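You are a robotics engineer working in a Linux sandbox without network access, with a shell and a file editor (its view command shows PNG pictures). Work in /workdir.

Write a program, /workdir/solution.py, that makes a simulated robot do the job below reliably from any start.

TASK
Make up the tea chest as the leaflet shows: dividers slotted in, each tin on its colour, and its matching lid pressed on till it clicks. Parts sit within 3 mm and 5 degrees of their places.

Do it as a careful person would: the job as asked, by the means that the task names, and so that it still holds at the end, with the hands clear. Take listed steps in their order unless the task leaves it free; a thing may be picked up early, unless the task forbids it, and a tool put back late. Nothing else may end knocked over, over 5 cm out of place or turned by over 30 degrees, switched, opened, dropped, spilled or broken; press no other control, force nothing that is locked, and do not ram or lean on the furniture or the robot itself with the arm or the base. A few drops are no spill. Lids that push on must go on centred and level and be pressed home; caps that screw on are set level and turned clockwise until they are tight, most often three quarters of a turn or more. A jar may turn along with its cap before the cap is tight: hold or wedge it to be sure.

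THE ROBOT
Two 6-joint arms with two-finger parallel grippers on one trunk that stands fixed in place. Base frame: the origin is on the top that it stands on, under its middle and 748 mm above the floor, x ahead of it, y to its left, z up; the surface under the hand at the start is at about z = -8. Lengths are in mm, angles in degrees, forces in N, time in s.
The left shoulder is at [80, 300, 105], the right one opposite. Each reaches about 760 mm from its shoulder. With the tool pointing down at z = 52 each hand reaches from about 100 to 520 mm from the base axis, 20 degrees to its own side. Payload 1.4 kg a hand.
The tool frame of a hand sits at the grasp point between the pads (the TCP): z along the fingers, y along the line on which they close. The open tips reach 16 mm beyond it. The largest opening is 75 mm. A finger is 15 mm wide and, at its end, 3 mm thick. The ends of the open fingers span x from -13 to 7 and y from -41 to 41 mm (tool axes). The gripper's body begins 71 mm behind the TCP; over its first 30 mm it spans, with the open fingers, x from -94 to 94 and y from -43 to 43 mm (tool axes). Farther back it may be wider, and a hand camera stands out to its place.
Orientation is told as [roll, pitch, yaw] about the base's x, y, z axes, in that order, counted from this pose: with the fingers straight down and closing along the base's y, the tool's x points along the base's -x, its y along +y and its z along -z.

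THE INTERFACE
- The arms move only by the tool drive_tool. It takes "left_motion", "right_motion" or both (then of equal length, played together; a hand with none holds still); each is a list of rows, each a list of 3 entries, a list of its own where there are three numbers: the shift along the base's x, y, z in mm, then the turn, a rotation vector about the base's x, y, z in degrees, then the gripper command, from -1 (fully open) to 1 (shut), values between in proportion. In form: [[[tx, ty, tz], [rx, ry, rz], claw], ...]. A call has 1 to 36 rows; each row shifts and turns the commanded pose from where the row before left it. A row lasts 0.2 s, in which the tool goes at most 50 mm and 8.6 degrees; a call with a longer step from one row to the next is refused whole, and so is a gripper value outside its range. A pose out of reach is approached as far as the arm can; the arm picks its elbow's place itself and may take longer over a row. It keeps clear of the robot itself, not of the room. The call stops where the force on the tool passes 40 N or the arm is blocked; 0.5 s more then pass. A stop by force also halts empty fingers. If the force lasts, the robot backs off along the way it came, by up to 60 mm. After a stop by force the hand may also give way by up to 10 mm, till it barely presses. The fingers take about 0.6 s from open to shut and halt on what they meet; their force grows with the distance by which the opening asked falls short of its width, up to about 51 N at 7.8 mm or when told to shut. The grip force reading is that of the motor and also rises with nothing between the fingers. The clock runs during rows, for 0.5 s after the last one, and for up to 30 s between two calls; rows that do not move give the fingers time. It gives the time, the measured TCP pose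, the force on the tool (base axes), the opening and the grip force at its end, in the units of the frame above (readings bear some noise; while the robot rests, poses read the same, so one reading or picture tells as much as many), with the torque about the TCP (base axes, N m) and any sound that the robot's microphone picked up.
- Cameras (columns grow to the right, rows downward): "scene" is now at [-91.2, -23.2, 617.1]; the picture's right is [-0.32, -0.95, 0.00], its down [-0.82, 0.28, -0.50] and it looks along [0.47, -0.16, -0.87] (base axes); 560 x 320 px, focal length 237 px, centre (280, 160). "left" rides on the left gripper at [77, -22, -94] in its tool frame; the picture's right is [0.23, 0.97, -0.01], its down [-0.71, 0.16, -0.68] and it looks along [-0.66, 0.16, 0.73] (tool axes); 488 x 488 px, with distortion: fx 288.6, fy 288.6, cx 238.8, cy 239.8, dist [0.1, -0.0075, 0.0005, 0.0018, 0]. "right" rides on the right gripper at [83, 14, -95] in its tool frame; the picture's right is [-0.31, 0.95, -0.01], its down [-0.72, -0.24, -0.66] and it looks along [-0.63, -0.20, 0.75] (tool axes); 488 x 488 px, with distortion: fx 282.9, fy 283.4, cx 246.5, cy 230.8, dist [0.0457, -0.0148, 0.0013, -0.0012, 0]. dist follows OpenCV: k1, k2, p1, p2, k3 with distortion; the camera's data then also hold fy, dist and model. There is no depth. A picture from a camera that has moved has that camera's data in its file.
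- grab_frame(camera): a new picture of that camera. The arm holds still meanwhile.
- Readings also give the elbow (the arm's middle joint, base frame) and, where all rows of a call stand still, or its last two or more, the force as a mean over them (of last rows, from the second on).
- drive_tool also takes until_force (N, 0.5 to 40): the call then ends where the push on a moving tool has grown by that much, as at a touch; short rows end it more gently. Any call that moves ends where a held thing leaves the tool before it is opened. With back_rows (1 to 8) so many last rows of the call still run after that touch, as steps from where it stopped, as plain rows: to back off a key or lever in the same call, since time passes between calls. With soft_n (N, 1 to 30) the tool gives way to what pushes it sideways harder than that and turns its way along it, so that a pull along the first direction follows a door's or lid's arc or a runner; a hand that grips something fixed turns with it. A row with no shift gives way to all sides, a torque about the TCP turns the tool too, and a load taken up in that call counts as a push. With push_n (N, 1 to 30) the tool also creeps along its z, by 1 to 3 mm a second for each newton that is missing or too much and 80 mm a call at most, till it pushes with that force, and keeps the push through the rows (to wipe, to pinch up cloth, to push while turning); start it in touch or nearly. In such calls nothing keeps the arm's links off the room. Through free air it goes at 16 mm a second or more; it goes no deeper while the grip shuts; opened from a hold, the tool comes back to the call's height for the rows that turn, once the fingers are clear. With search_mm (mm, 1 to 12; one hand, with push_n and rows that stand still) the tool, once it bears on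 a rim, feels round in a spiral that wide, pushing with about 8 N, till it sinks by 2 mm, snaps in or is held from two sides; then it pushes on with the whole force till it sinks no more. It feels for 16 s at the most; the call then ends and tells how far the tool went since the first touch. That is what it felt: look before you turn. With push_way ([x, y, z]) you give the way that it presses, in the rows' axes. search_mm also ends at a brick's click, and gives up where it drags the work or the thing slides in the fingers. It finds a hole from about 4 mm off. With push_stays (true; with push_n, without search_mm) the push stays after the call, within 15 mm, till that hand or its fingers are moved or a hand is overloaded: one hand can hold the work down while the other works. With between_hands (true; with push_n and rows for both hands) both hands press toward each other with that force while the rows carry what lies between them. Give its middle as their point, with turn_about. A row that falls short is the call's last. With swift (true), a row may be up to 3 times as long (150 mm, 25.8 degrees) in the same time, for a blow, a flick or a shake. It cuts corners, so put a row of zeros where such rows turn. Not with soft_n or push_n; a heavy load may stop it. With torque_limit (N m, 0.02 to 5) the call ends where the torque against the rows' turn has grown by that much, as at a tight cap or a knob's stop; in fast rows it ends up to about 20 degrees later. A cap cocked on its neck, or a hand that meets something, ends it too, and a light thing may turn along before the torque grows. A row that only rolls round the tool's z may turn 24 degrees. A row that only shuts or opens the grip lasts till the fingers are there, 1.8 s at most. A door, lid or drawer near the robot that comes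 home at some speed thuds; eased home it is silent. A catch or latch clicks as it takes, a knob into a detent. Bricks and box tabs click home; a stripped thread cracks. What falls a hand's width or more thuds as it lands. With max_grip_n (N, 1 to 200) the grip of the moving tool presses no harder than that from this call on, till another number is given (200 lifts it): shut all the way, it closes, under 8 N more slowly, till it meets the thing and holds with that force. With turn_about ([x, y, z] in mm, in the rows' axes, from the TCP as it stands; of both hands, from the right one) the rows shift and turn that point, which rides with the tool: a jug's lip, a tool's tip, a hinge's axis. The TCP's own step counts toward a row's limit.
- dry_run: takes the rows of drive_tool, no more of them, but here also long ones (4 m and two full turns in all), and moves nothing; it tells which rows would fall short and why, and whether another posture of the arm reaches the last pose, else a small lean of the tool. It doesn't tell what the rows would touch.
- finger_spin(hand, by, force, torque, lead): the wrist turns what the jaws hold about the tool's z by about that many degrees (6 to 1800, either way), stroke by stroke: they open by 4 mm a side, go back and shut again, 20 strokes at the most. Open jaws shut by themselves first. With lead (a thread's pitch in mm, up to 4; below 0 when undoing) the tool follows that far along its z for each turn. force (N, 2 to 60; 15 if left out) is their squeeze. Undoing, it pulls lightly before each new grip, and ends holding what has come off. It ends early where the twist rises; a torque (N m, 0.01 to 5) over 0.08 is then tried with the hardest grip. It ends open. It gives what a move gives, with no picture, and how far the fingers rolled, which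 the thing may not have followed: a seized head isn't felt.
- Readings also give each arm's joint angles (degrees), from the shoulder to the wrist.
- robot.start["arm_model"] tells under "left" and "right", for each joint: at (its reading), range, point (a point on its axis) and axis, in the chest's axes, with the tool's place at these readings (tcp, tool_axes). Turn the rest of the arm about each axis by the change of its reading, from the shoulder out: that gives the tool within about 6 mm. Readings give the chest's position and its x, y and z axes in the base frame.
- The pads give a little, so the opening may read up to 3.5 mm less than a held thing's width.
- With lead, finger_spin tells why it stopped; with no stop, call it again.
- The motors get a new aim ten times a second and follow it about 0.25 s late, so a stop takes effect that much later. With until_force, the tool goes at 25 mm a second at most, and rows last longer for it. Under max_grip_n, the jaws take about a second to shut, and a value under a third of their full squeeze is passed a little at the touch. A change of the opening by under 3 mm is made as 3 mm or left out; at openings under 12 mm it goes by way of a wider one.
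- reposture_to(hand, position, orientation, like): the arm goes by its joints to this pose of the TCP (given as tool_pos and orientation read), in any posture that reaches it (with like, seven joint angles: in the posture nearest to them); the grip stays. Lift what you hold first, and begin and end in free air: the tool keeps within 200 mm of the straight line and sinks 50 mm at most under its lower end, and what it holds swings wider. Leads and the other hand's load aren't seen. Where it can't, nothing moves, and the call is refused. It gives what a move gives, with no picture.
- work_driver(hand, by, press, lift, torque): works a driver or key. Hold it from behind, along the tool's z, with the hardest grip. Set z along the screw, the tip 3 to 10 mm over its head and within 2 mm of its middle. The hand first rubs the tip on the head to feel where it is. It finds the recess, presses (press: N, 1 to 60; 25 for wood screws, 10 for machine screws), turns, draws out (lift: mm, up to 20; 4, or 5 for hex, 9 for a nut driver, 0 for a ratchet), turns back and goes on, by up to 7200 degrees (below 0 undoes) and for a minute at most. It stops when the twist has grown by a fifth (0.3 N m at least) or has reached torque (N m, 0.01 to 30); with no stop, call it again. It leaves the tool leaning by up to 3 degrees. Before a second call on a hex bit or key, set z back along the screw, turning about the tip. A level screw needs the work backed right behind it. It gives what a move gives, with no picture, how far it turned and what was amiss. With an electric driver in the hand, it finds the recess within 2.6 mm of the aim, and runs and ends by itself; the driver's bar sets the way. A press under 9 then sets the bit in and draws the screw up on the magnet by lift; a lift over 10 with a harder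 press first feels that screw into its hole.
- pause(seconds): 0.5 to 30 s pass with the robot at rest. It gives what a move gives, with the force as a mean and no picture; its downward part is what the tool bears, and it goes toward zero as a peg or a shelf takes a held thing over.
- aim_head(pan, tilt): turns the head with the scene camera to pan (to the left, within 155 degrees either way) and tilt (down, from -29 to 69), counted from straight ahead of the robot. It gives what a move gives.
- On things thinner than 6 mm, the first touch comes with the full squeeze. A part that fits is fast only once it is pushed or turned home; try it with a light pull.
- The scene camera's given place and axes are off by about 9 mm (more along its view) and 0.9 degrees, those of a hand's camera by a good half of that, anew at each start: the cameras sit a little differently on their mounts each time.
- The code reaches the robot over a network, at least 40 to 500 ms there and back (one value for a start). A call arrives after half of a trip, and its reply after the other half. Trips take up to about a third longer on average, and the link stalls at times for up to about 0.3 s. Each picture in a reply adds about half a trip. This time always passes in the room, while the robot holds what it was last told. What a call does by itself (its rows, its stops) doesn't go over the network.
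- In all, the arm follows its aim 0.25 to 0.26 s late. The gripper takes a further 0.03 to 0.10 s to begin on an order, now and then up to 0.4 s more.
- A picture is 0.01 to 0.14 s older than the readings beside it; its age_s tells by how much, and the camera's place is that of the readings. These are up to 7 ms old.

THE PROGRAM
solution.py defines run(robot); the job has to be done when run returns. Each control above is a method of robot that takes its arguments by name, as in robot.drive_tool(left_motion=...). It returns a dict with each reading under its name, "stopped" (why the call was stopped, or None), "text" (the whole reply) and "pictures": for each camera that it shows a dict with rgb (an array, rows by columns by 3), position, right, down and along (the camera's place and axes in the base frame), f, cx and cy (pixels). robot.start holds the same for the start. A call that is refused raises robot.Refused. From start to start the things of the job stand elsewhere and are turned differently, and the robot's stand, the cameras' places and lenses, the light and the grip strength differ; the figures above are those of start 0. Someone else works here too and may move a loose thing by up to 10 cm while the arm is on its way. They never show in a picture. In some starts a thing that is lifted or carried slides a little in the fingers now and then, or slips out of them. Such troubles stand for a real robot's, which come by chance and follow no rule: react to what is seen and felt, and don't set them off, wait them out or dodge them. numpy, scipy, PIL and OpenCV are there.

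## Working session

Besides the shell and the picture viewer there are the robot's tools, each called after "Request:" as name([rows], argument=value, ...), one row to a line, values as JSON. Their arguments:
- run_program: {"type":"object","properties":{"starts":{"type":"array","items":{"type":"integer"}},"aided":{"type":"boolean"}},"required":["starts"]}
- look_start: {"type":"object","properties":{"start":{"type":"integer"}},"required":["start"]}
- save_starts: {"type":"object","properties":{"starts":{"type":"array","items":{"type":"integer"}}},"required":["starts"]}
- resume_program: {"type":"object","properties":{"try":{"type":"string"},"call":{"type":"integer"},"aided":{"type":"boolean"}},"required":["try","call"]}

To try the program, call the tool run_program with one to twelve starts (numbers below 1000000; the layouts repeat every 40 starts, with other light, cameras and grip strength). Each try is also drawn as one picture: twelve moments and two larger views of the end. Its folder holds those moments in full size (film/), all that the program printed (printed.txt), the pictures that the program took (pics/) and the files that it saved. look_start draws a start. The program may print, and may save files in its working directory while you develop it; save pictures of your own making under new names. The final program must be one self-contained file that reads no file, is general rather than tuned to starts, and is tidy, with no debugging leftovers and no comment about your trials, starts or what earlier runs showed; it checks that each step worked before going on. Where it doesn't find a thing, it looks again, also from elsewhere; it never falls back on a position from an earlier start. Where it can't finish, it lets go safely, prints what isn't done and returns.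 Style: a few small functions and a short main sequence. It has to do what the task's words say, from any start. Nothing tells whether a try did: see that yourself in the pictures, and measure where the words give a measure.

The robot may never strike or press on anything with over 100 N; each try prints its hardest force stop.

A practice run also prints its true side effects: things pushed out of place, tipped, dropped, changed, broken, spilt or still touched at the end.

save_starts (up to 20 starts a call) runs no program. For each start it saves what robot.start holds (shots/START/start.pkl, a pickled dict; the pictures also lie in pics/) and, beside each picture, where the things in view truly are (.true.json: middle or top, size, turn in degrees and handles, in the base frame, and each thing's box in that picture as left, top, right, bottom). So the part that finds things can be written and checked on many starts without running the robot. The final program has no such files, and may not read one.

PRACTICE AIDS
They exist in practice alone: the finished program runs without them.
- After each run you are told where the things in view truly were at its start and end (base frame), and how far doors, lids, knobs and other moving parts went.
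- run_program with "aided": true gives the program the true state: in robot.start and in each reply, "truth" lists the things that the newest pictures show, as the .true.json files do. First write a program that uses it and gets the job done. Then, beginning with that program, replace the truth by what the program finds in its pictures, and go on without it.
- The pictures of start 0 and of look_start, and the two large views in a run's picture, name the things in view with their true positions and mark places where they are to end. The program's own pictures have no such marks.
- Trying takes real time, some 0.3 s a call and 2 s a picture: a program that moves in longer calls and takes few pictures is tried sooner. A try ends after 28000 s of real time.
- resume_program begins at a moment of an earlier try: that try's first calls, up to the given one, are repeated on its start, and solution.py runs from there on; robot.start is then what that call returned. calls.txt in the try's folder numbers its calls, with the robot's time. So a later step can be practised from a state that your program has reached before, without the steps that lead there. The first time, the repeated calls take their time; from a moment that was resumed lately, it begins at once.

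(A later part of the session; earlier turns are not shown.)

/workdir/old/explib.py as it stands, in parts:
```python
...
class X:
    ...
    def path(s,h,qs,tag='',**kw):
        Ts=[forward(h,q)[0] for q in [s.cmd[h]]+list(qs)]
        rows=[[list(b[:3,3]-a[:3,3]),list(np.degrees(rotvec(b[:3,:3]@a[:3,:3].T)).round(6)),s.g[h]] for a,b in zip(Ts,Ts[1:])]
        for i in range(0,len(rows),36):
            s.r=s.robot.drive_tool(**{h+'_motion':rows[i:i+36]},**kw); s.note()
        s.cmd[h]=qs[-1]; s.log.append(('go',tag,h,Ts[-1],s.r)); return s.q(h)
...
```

View /tmp/starts37.png

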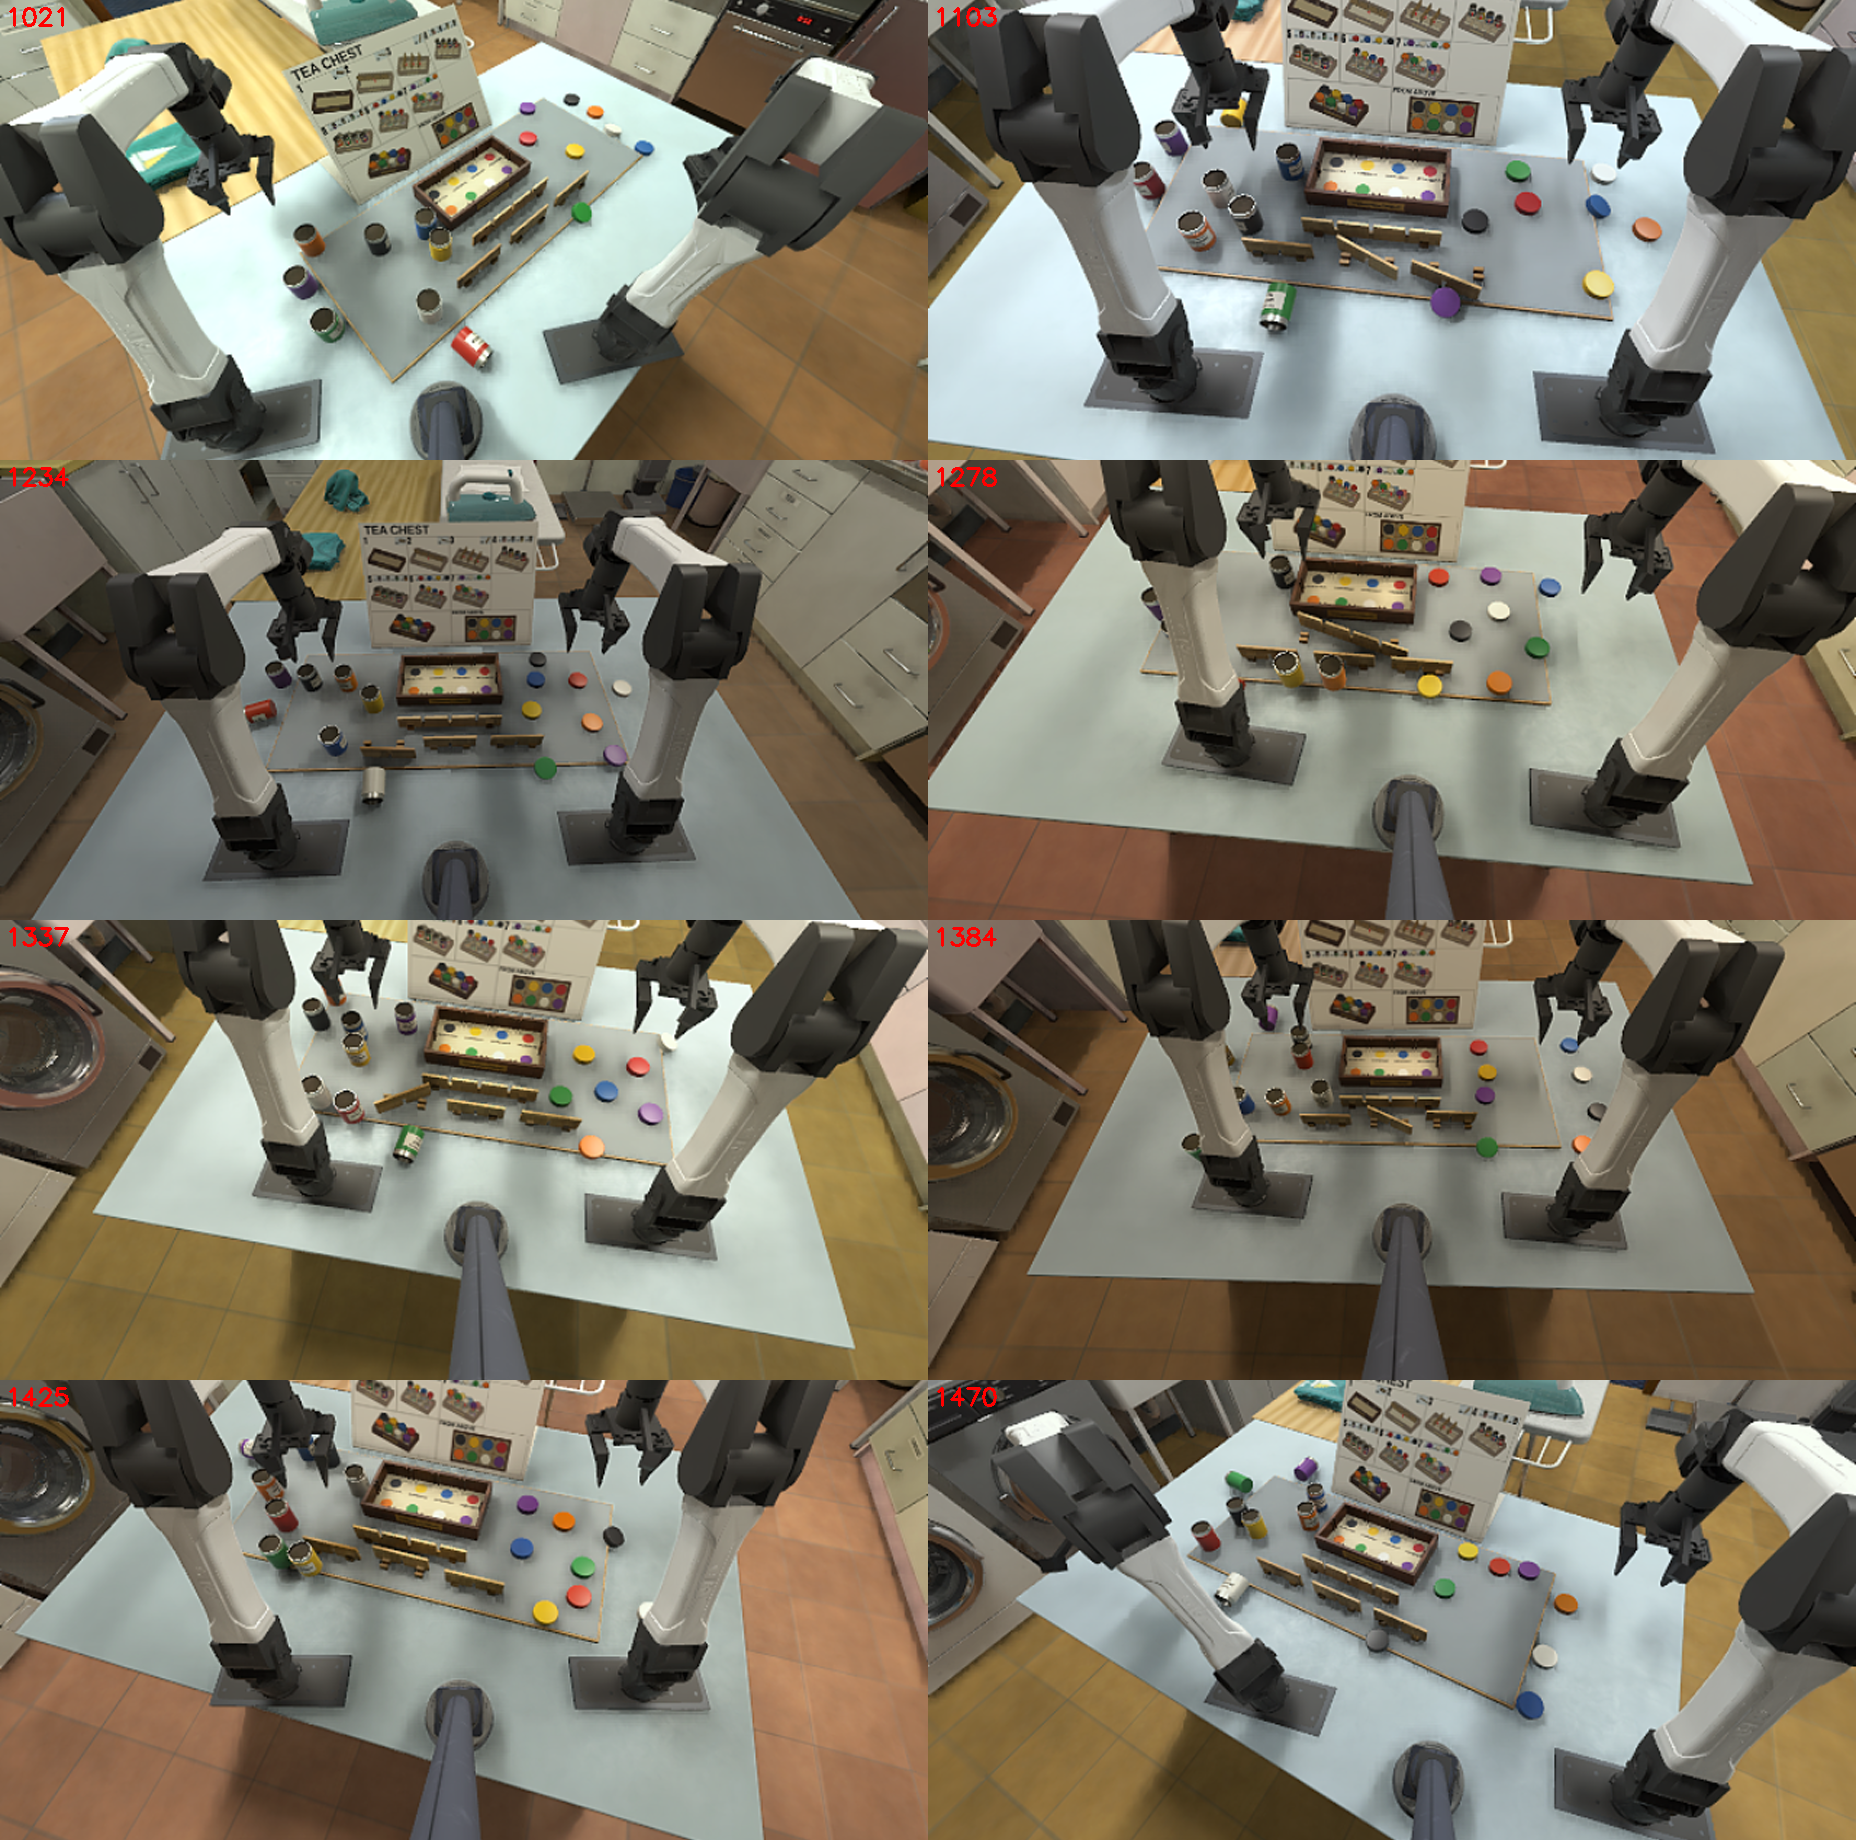

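View /tmp/D.png

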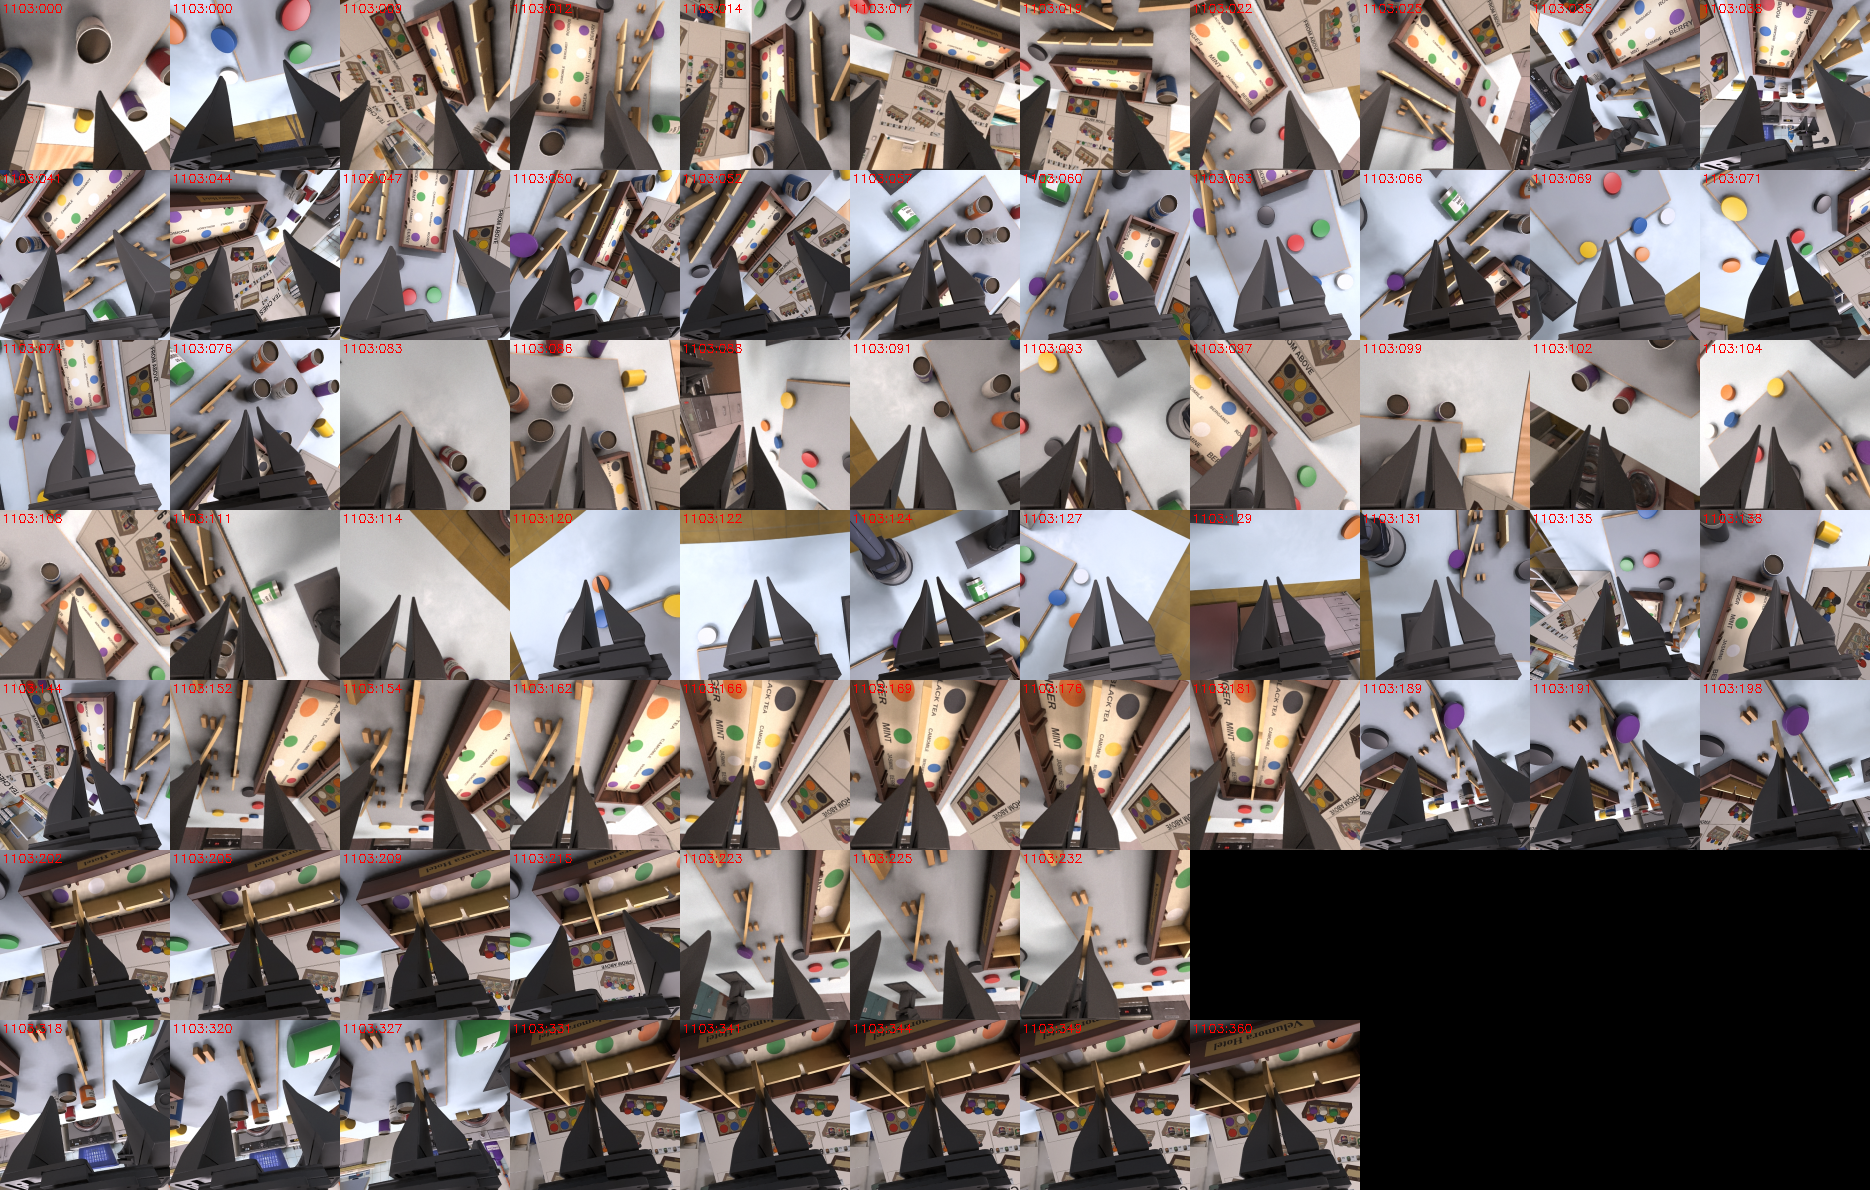

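View /tmp/E.png

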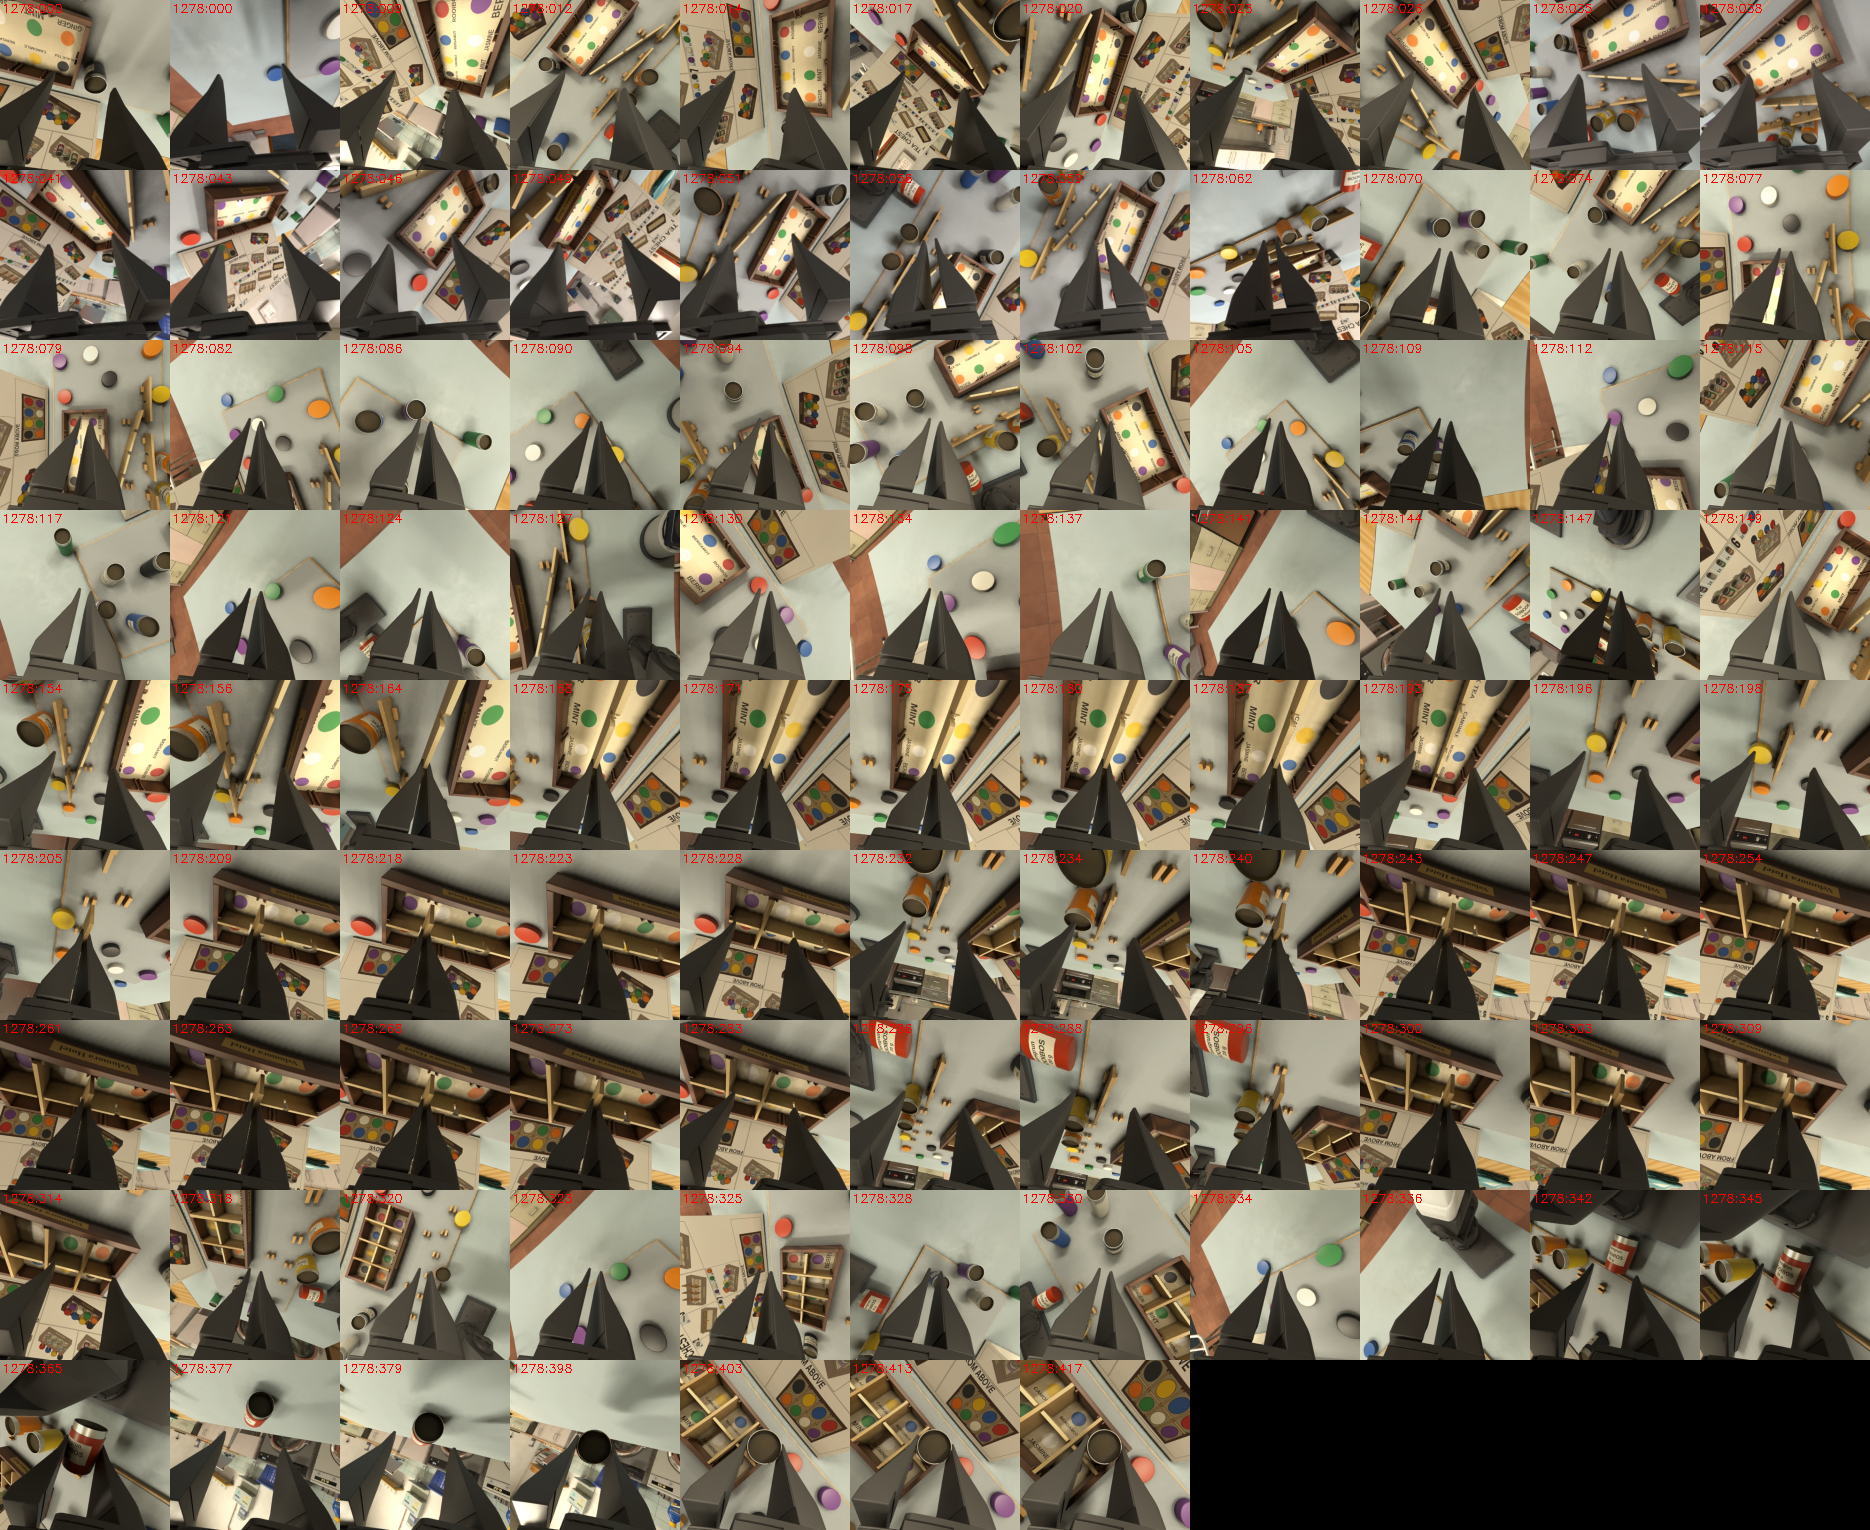

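```bash
cd /workdir/runs; export OMP_NUM_THREADS=1
python3 - <<'EOF'
import cv2, numpy as np, glob, os
def n(f): return int(os.path.basename(f).split('_')[0])
def strip(s,a,b,z=300,per=6):
    fs=sorted([f for f in glob.glob(f'037_start{s}/pics/*.png') if 'scene' not in f and a<=n(f)<=b],key=n)
    out=[]
    for f in fs:
        t=cv2.resize(cv2.imread(f),(z,z),interpolation=cv2.INTER_AREA)
        cv2.putText(t,f"{s}:{n(f)}",(2,14),0,.5,(0,0,255),1); out.append(t)
    out=out[-per:]
    while len(out)%per: out.append(np.zeros((z,z,3),np.uint8))
    return [np.hstack(out)]
cv2.imwrite('/tmp/F.png',np.vstack(strip(1103,404,460)+strip(1103,1400,9999)+strip(1278,1700,9999)+strip(1189,900,9999)))
print([os.path.basename(f) for f in sorted(glob.glob('037_start1021/pics/*.png'),key=n) if 370<n(f)<400])
print([os.path.basename(f) for f in sorted(glob.glob('037_start1337/pics/*.png'),key=n) if 420<n(f)<446])
print([os.path.basename(f) for f in sorted(glob.glob('037_start1425/pics/*.png'),key=n) if 776<n(f)<803])
print([os.path.basename(f) for f in sorted(glob.glob('037_start1470/pics/*.png'),key=n) if 518<n(f)<552])
EOF
```

```text
['372_right.png', '375_right.png', '378_right.png', '395_right.png', '397_right.png']
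['421_left.png', '424_left.png', '426_left.png', '441_left.png', '444_left.png']
['780_right.png', '782_right.png', '790_right.png', '793_right.png', '795_right.png', '801_right.png']
['521_left.png', '524_left.png', '539_left.png', '541_left.png', '550_left.png']
```

View /tmp/F.png

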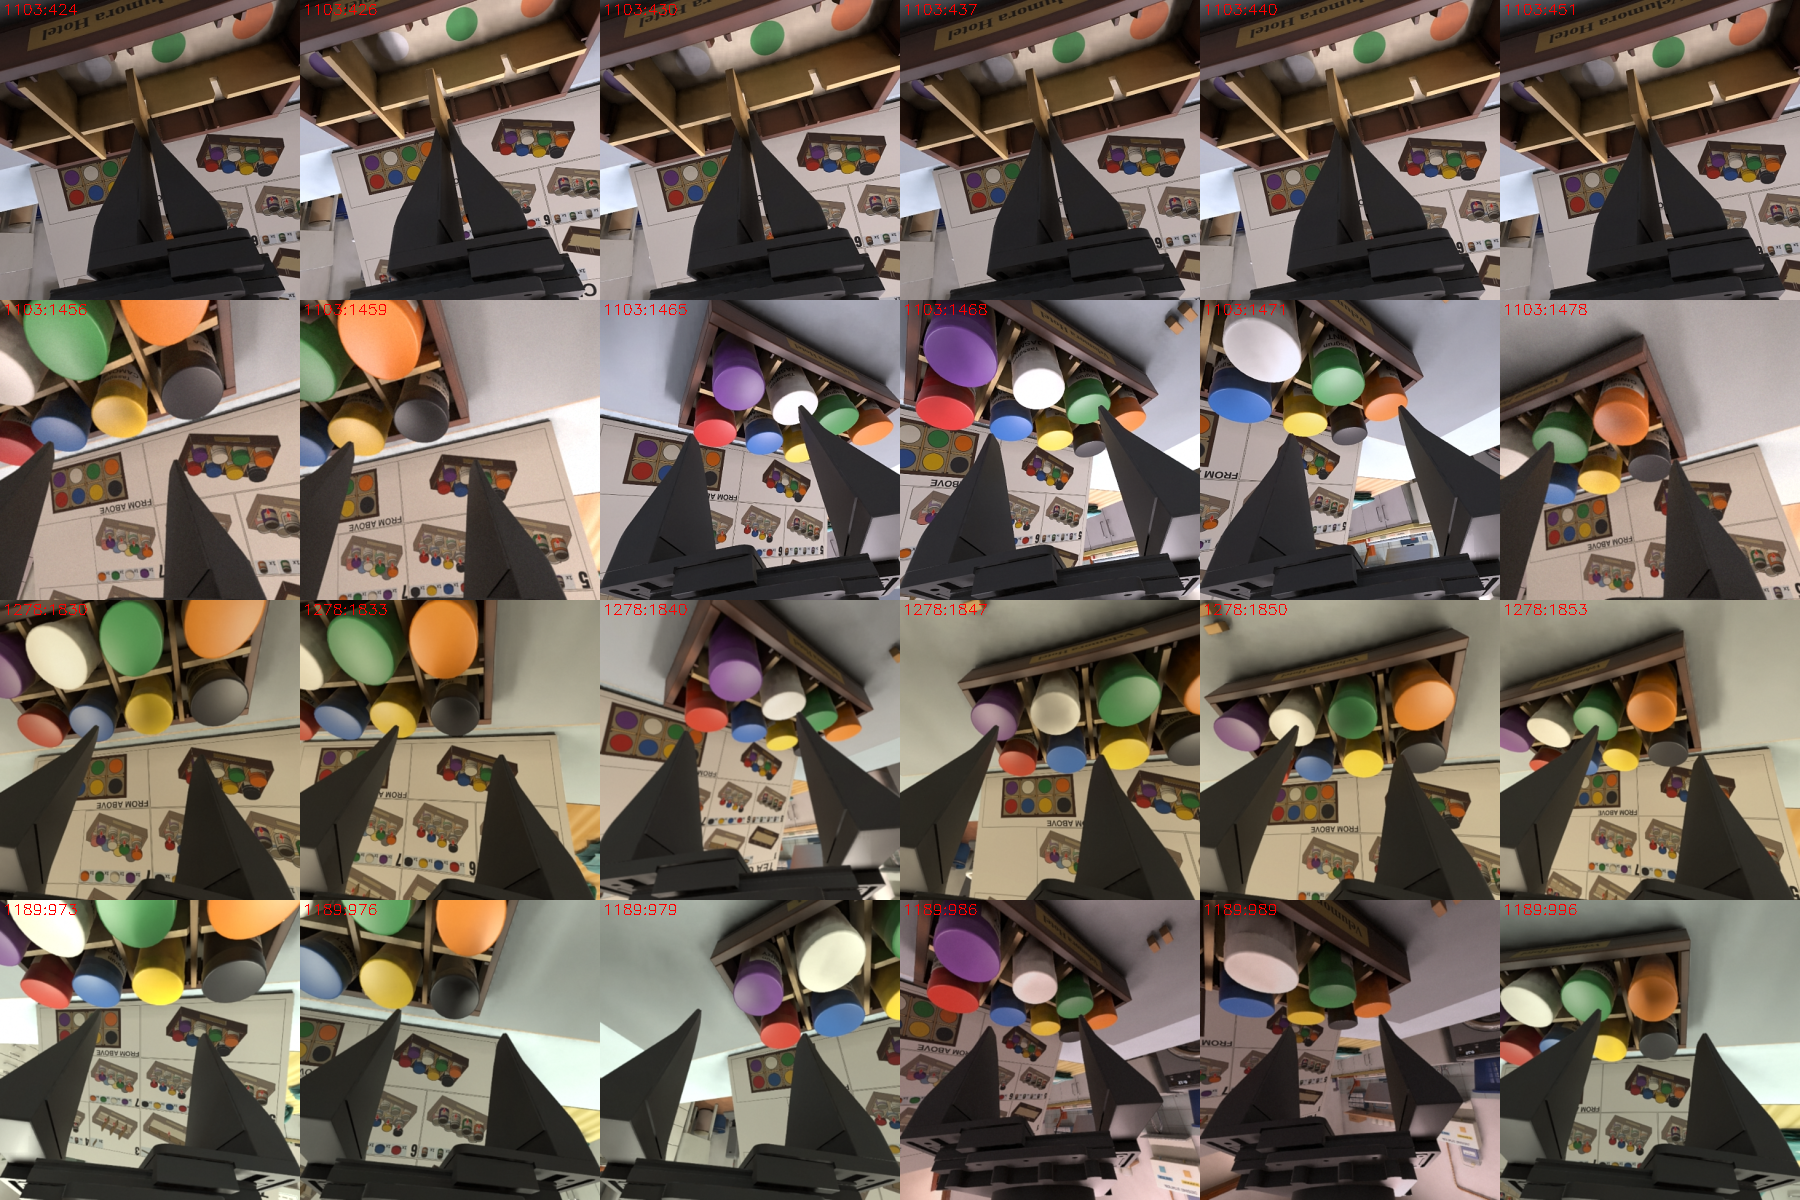

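View /workdir/runs/037_start1103/film.png

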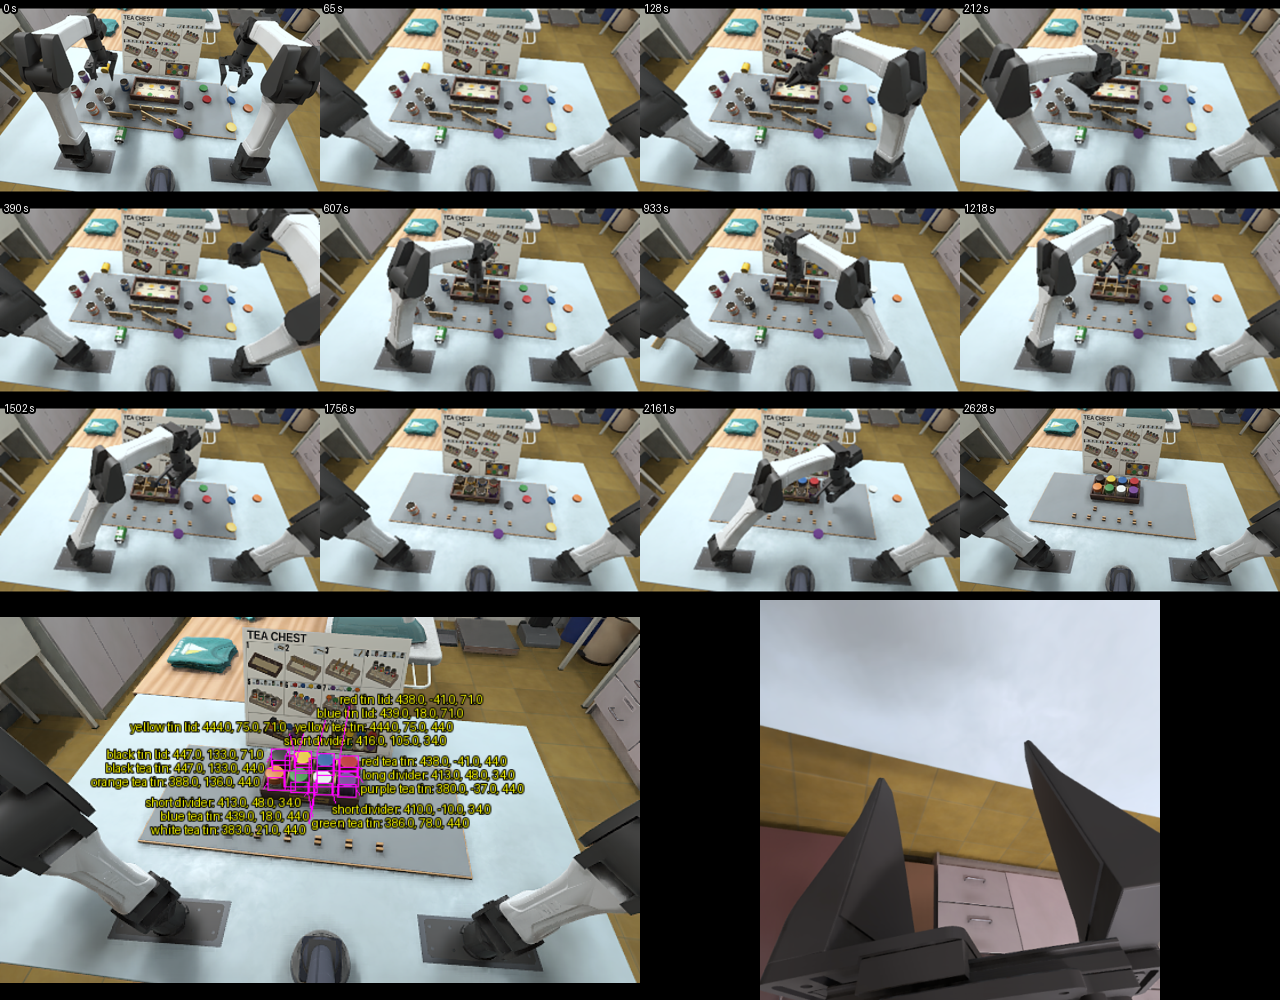

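```bash
cd /workdir/runs; export OMP_NUM_THREADS=1
python3 - <<'EOF'
import cv2, numpy as np
S=[1021,1062,1146,1189,1234,1278,1291,1337,1384,1425,1470,1103]
T=[]
for s in S:
    im=cv2.imread(f'037_start{s}/film.png')[650:900,0:640]
    im=cv2.resize(im,None,fx=1.45,fy=1.45,interpolation=cv2.INTER_CUBIC)
    cv2.putText(im,str(s),(5,25),0,.8,(0,0,255),2); T.append(im)
cv2.imwrite('/tmp/G1.png',np.vstack([np.hstack(T[i:i+2]) for i in range(0,6,2)]))
cv2.imwrite('/tmp/G2.png',np.vstack([np.hstack(T[i:i+2]) for i in range(6,12,2)]))
EOF
cd /workdir; grep -nE "truth|open\(|pickle|imwrite|np\.save|np\.load|start [0-9]|run 0" solution.py | head; grep -n "^import\|^from" solution.py; tail -40 solution.py
```

```text
5:import copy
6:import itertools
8:import cv2
9:import numpy as np
10:from scipy.optimize import least_squares, linear_sum_assignment
11:from scipy.spatial.transform import Rotation

def fill(bench, seat, tolerance=1.8):
    """Works on one seat till a look shows its part in place."""
    seat.done, seat.jostled, upset, setbacks = False, False, False, []
    for _ in range(14):
        try:
            if upset:
                recover(bench, seat)
                upset = False
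            if not seat.thing and is_ready(bench, seat.below):
                fetch(bench, seat)
            if seat.thing:
                error = inspect(bench, seat)
                if length(error) < tolerance and lean(seat.thing.pose) < 4.5 * DEGREE and (seat.kind != "lid" or seat.clicked):
                    seat.done = True
                    return
                mend(bench, seat)
                tolerance = min(tolerance + 0.2, 2.7)
        except TROUBLES as setback:
            upset, setbacks = True, setbacks + [str(setback)]
            if setbacks.count(setbacks[-1]) > 3:
                break
    if upset:
        persist(recover, bench, seat)


def run(robot):
    bench = Bench(robot)
    persist(calibrate, bench)
    persist(take_stock, bench, 28)
    for _, seats in itertools.groupby(bench.seats, lambda seat: seat.kind):
        for seat in 2 * list(seats):
            if not seat.done and (not seat.below or seat.below.thing):
                fill(bench, seat)
    for seat in bench.seats:
        if seat.clicked:
            fill(bench, seat)
    persist(bench.park, bench.busy)
    undone = [seat.name for seat in bench.seats if not seat.done] if bench.seats else ["all of it, for want of the chest"]
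    print("Not done: " + ", ".join(undone) if undone else "The chest is made up.")
```

View /tmp/G1.png

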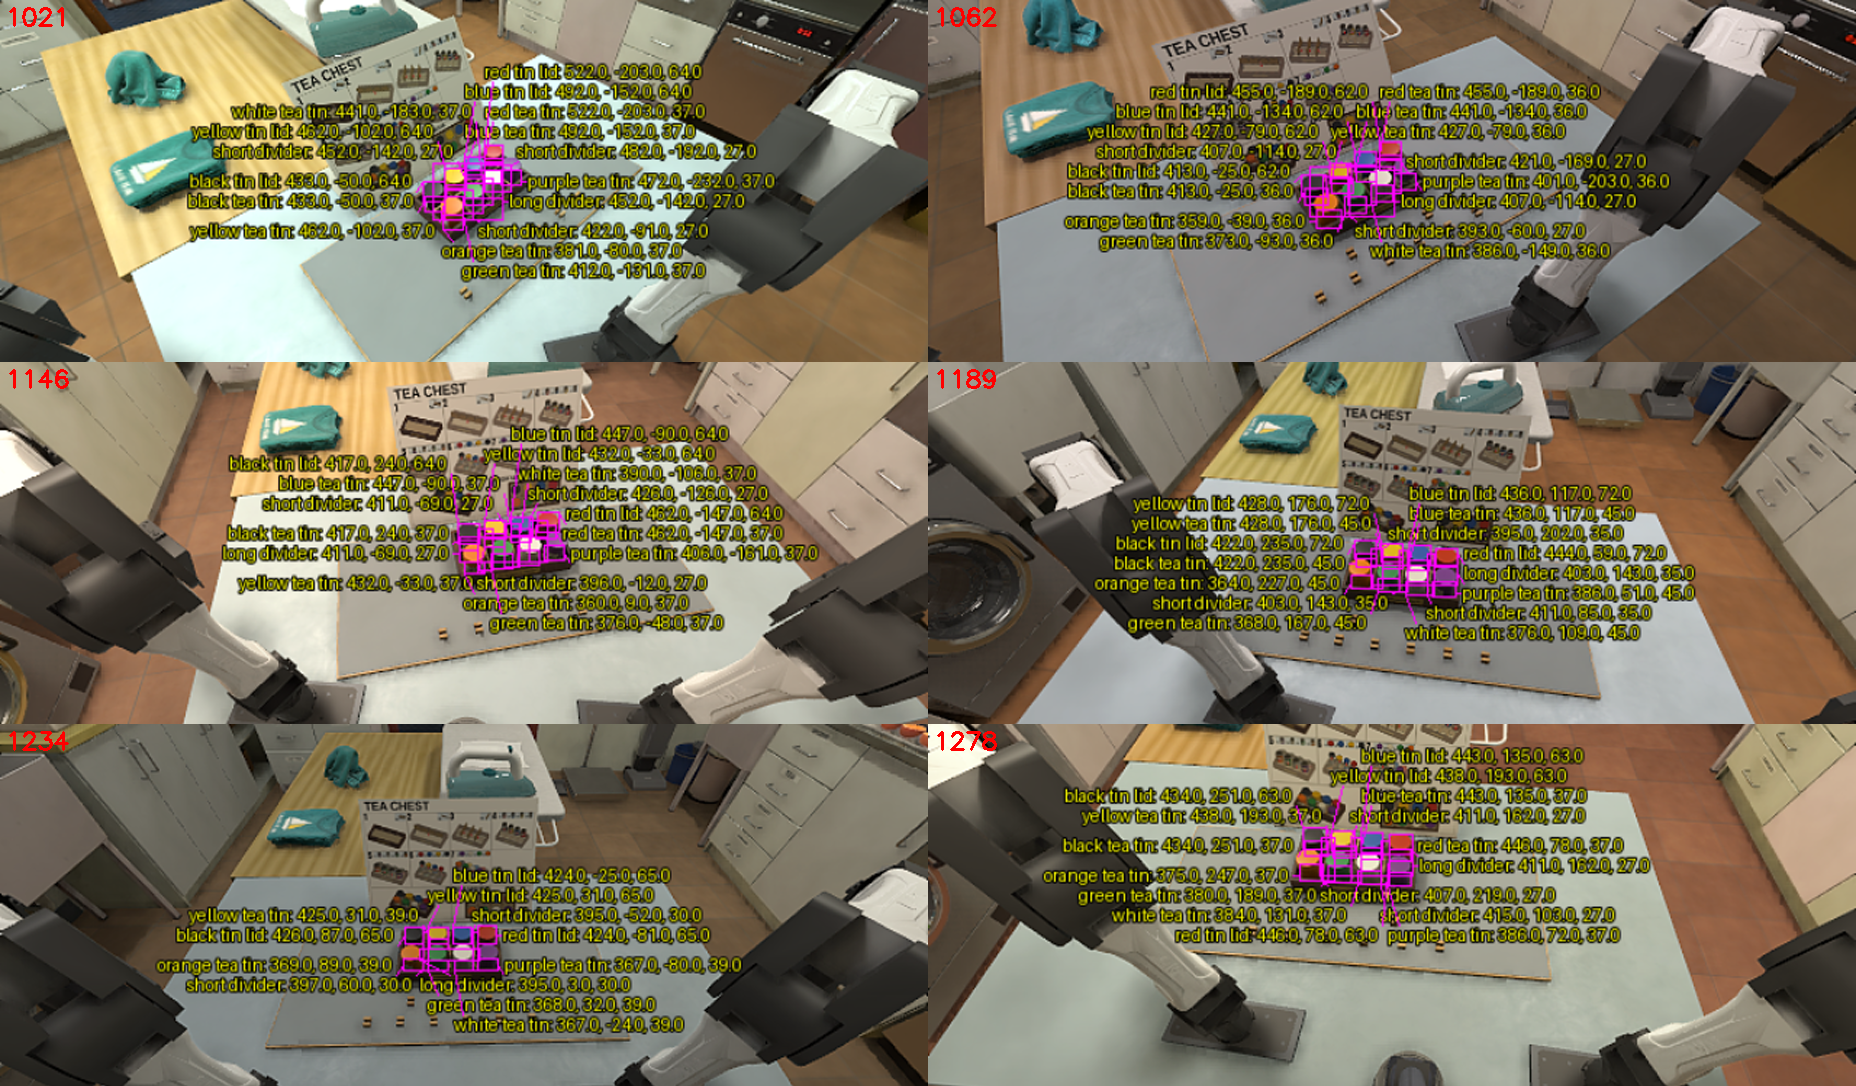

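View /tmp/G2.png

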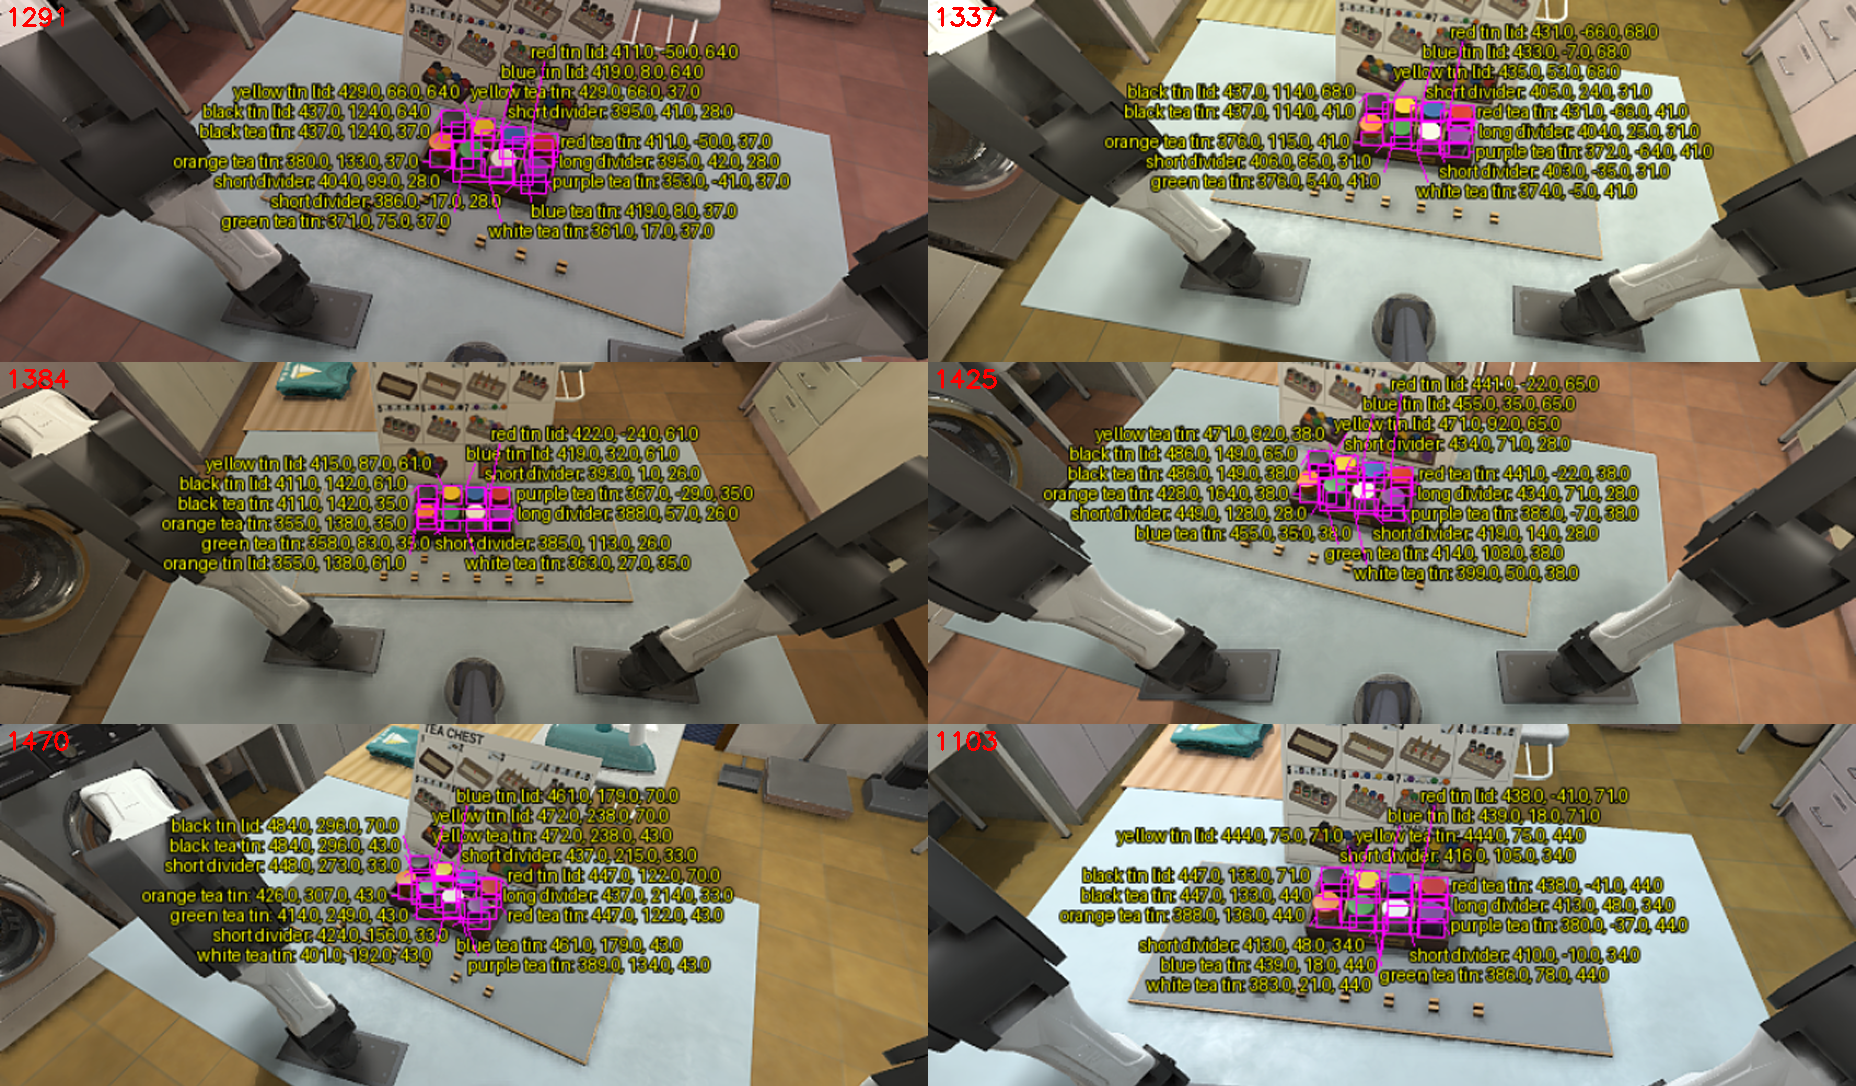

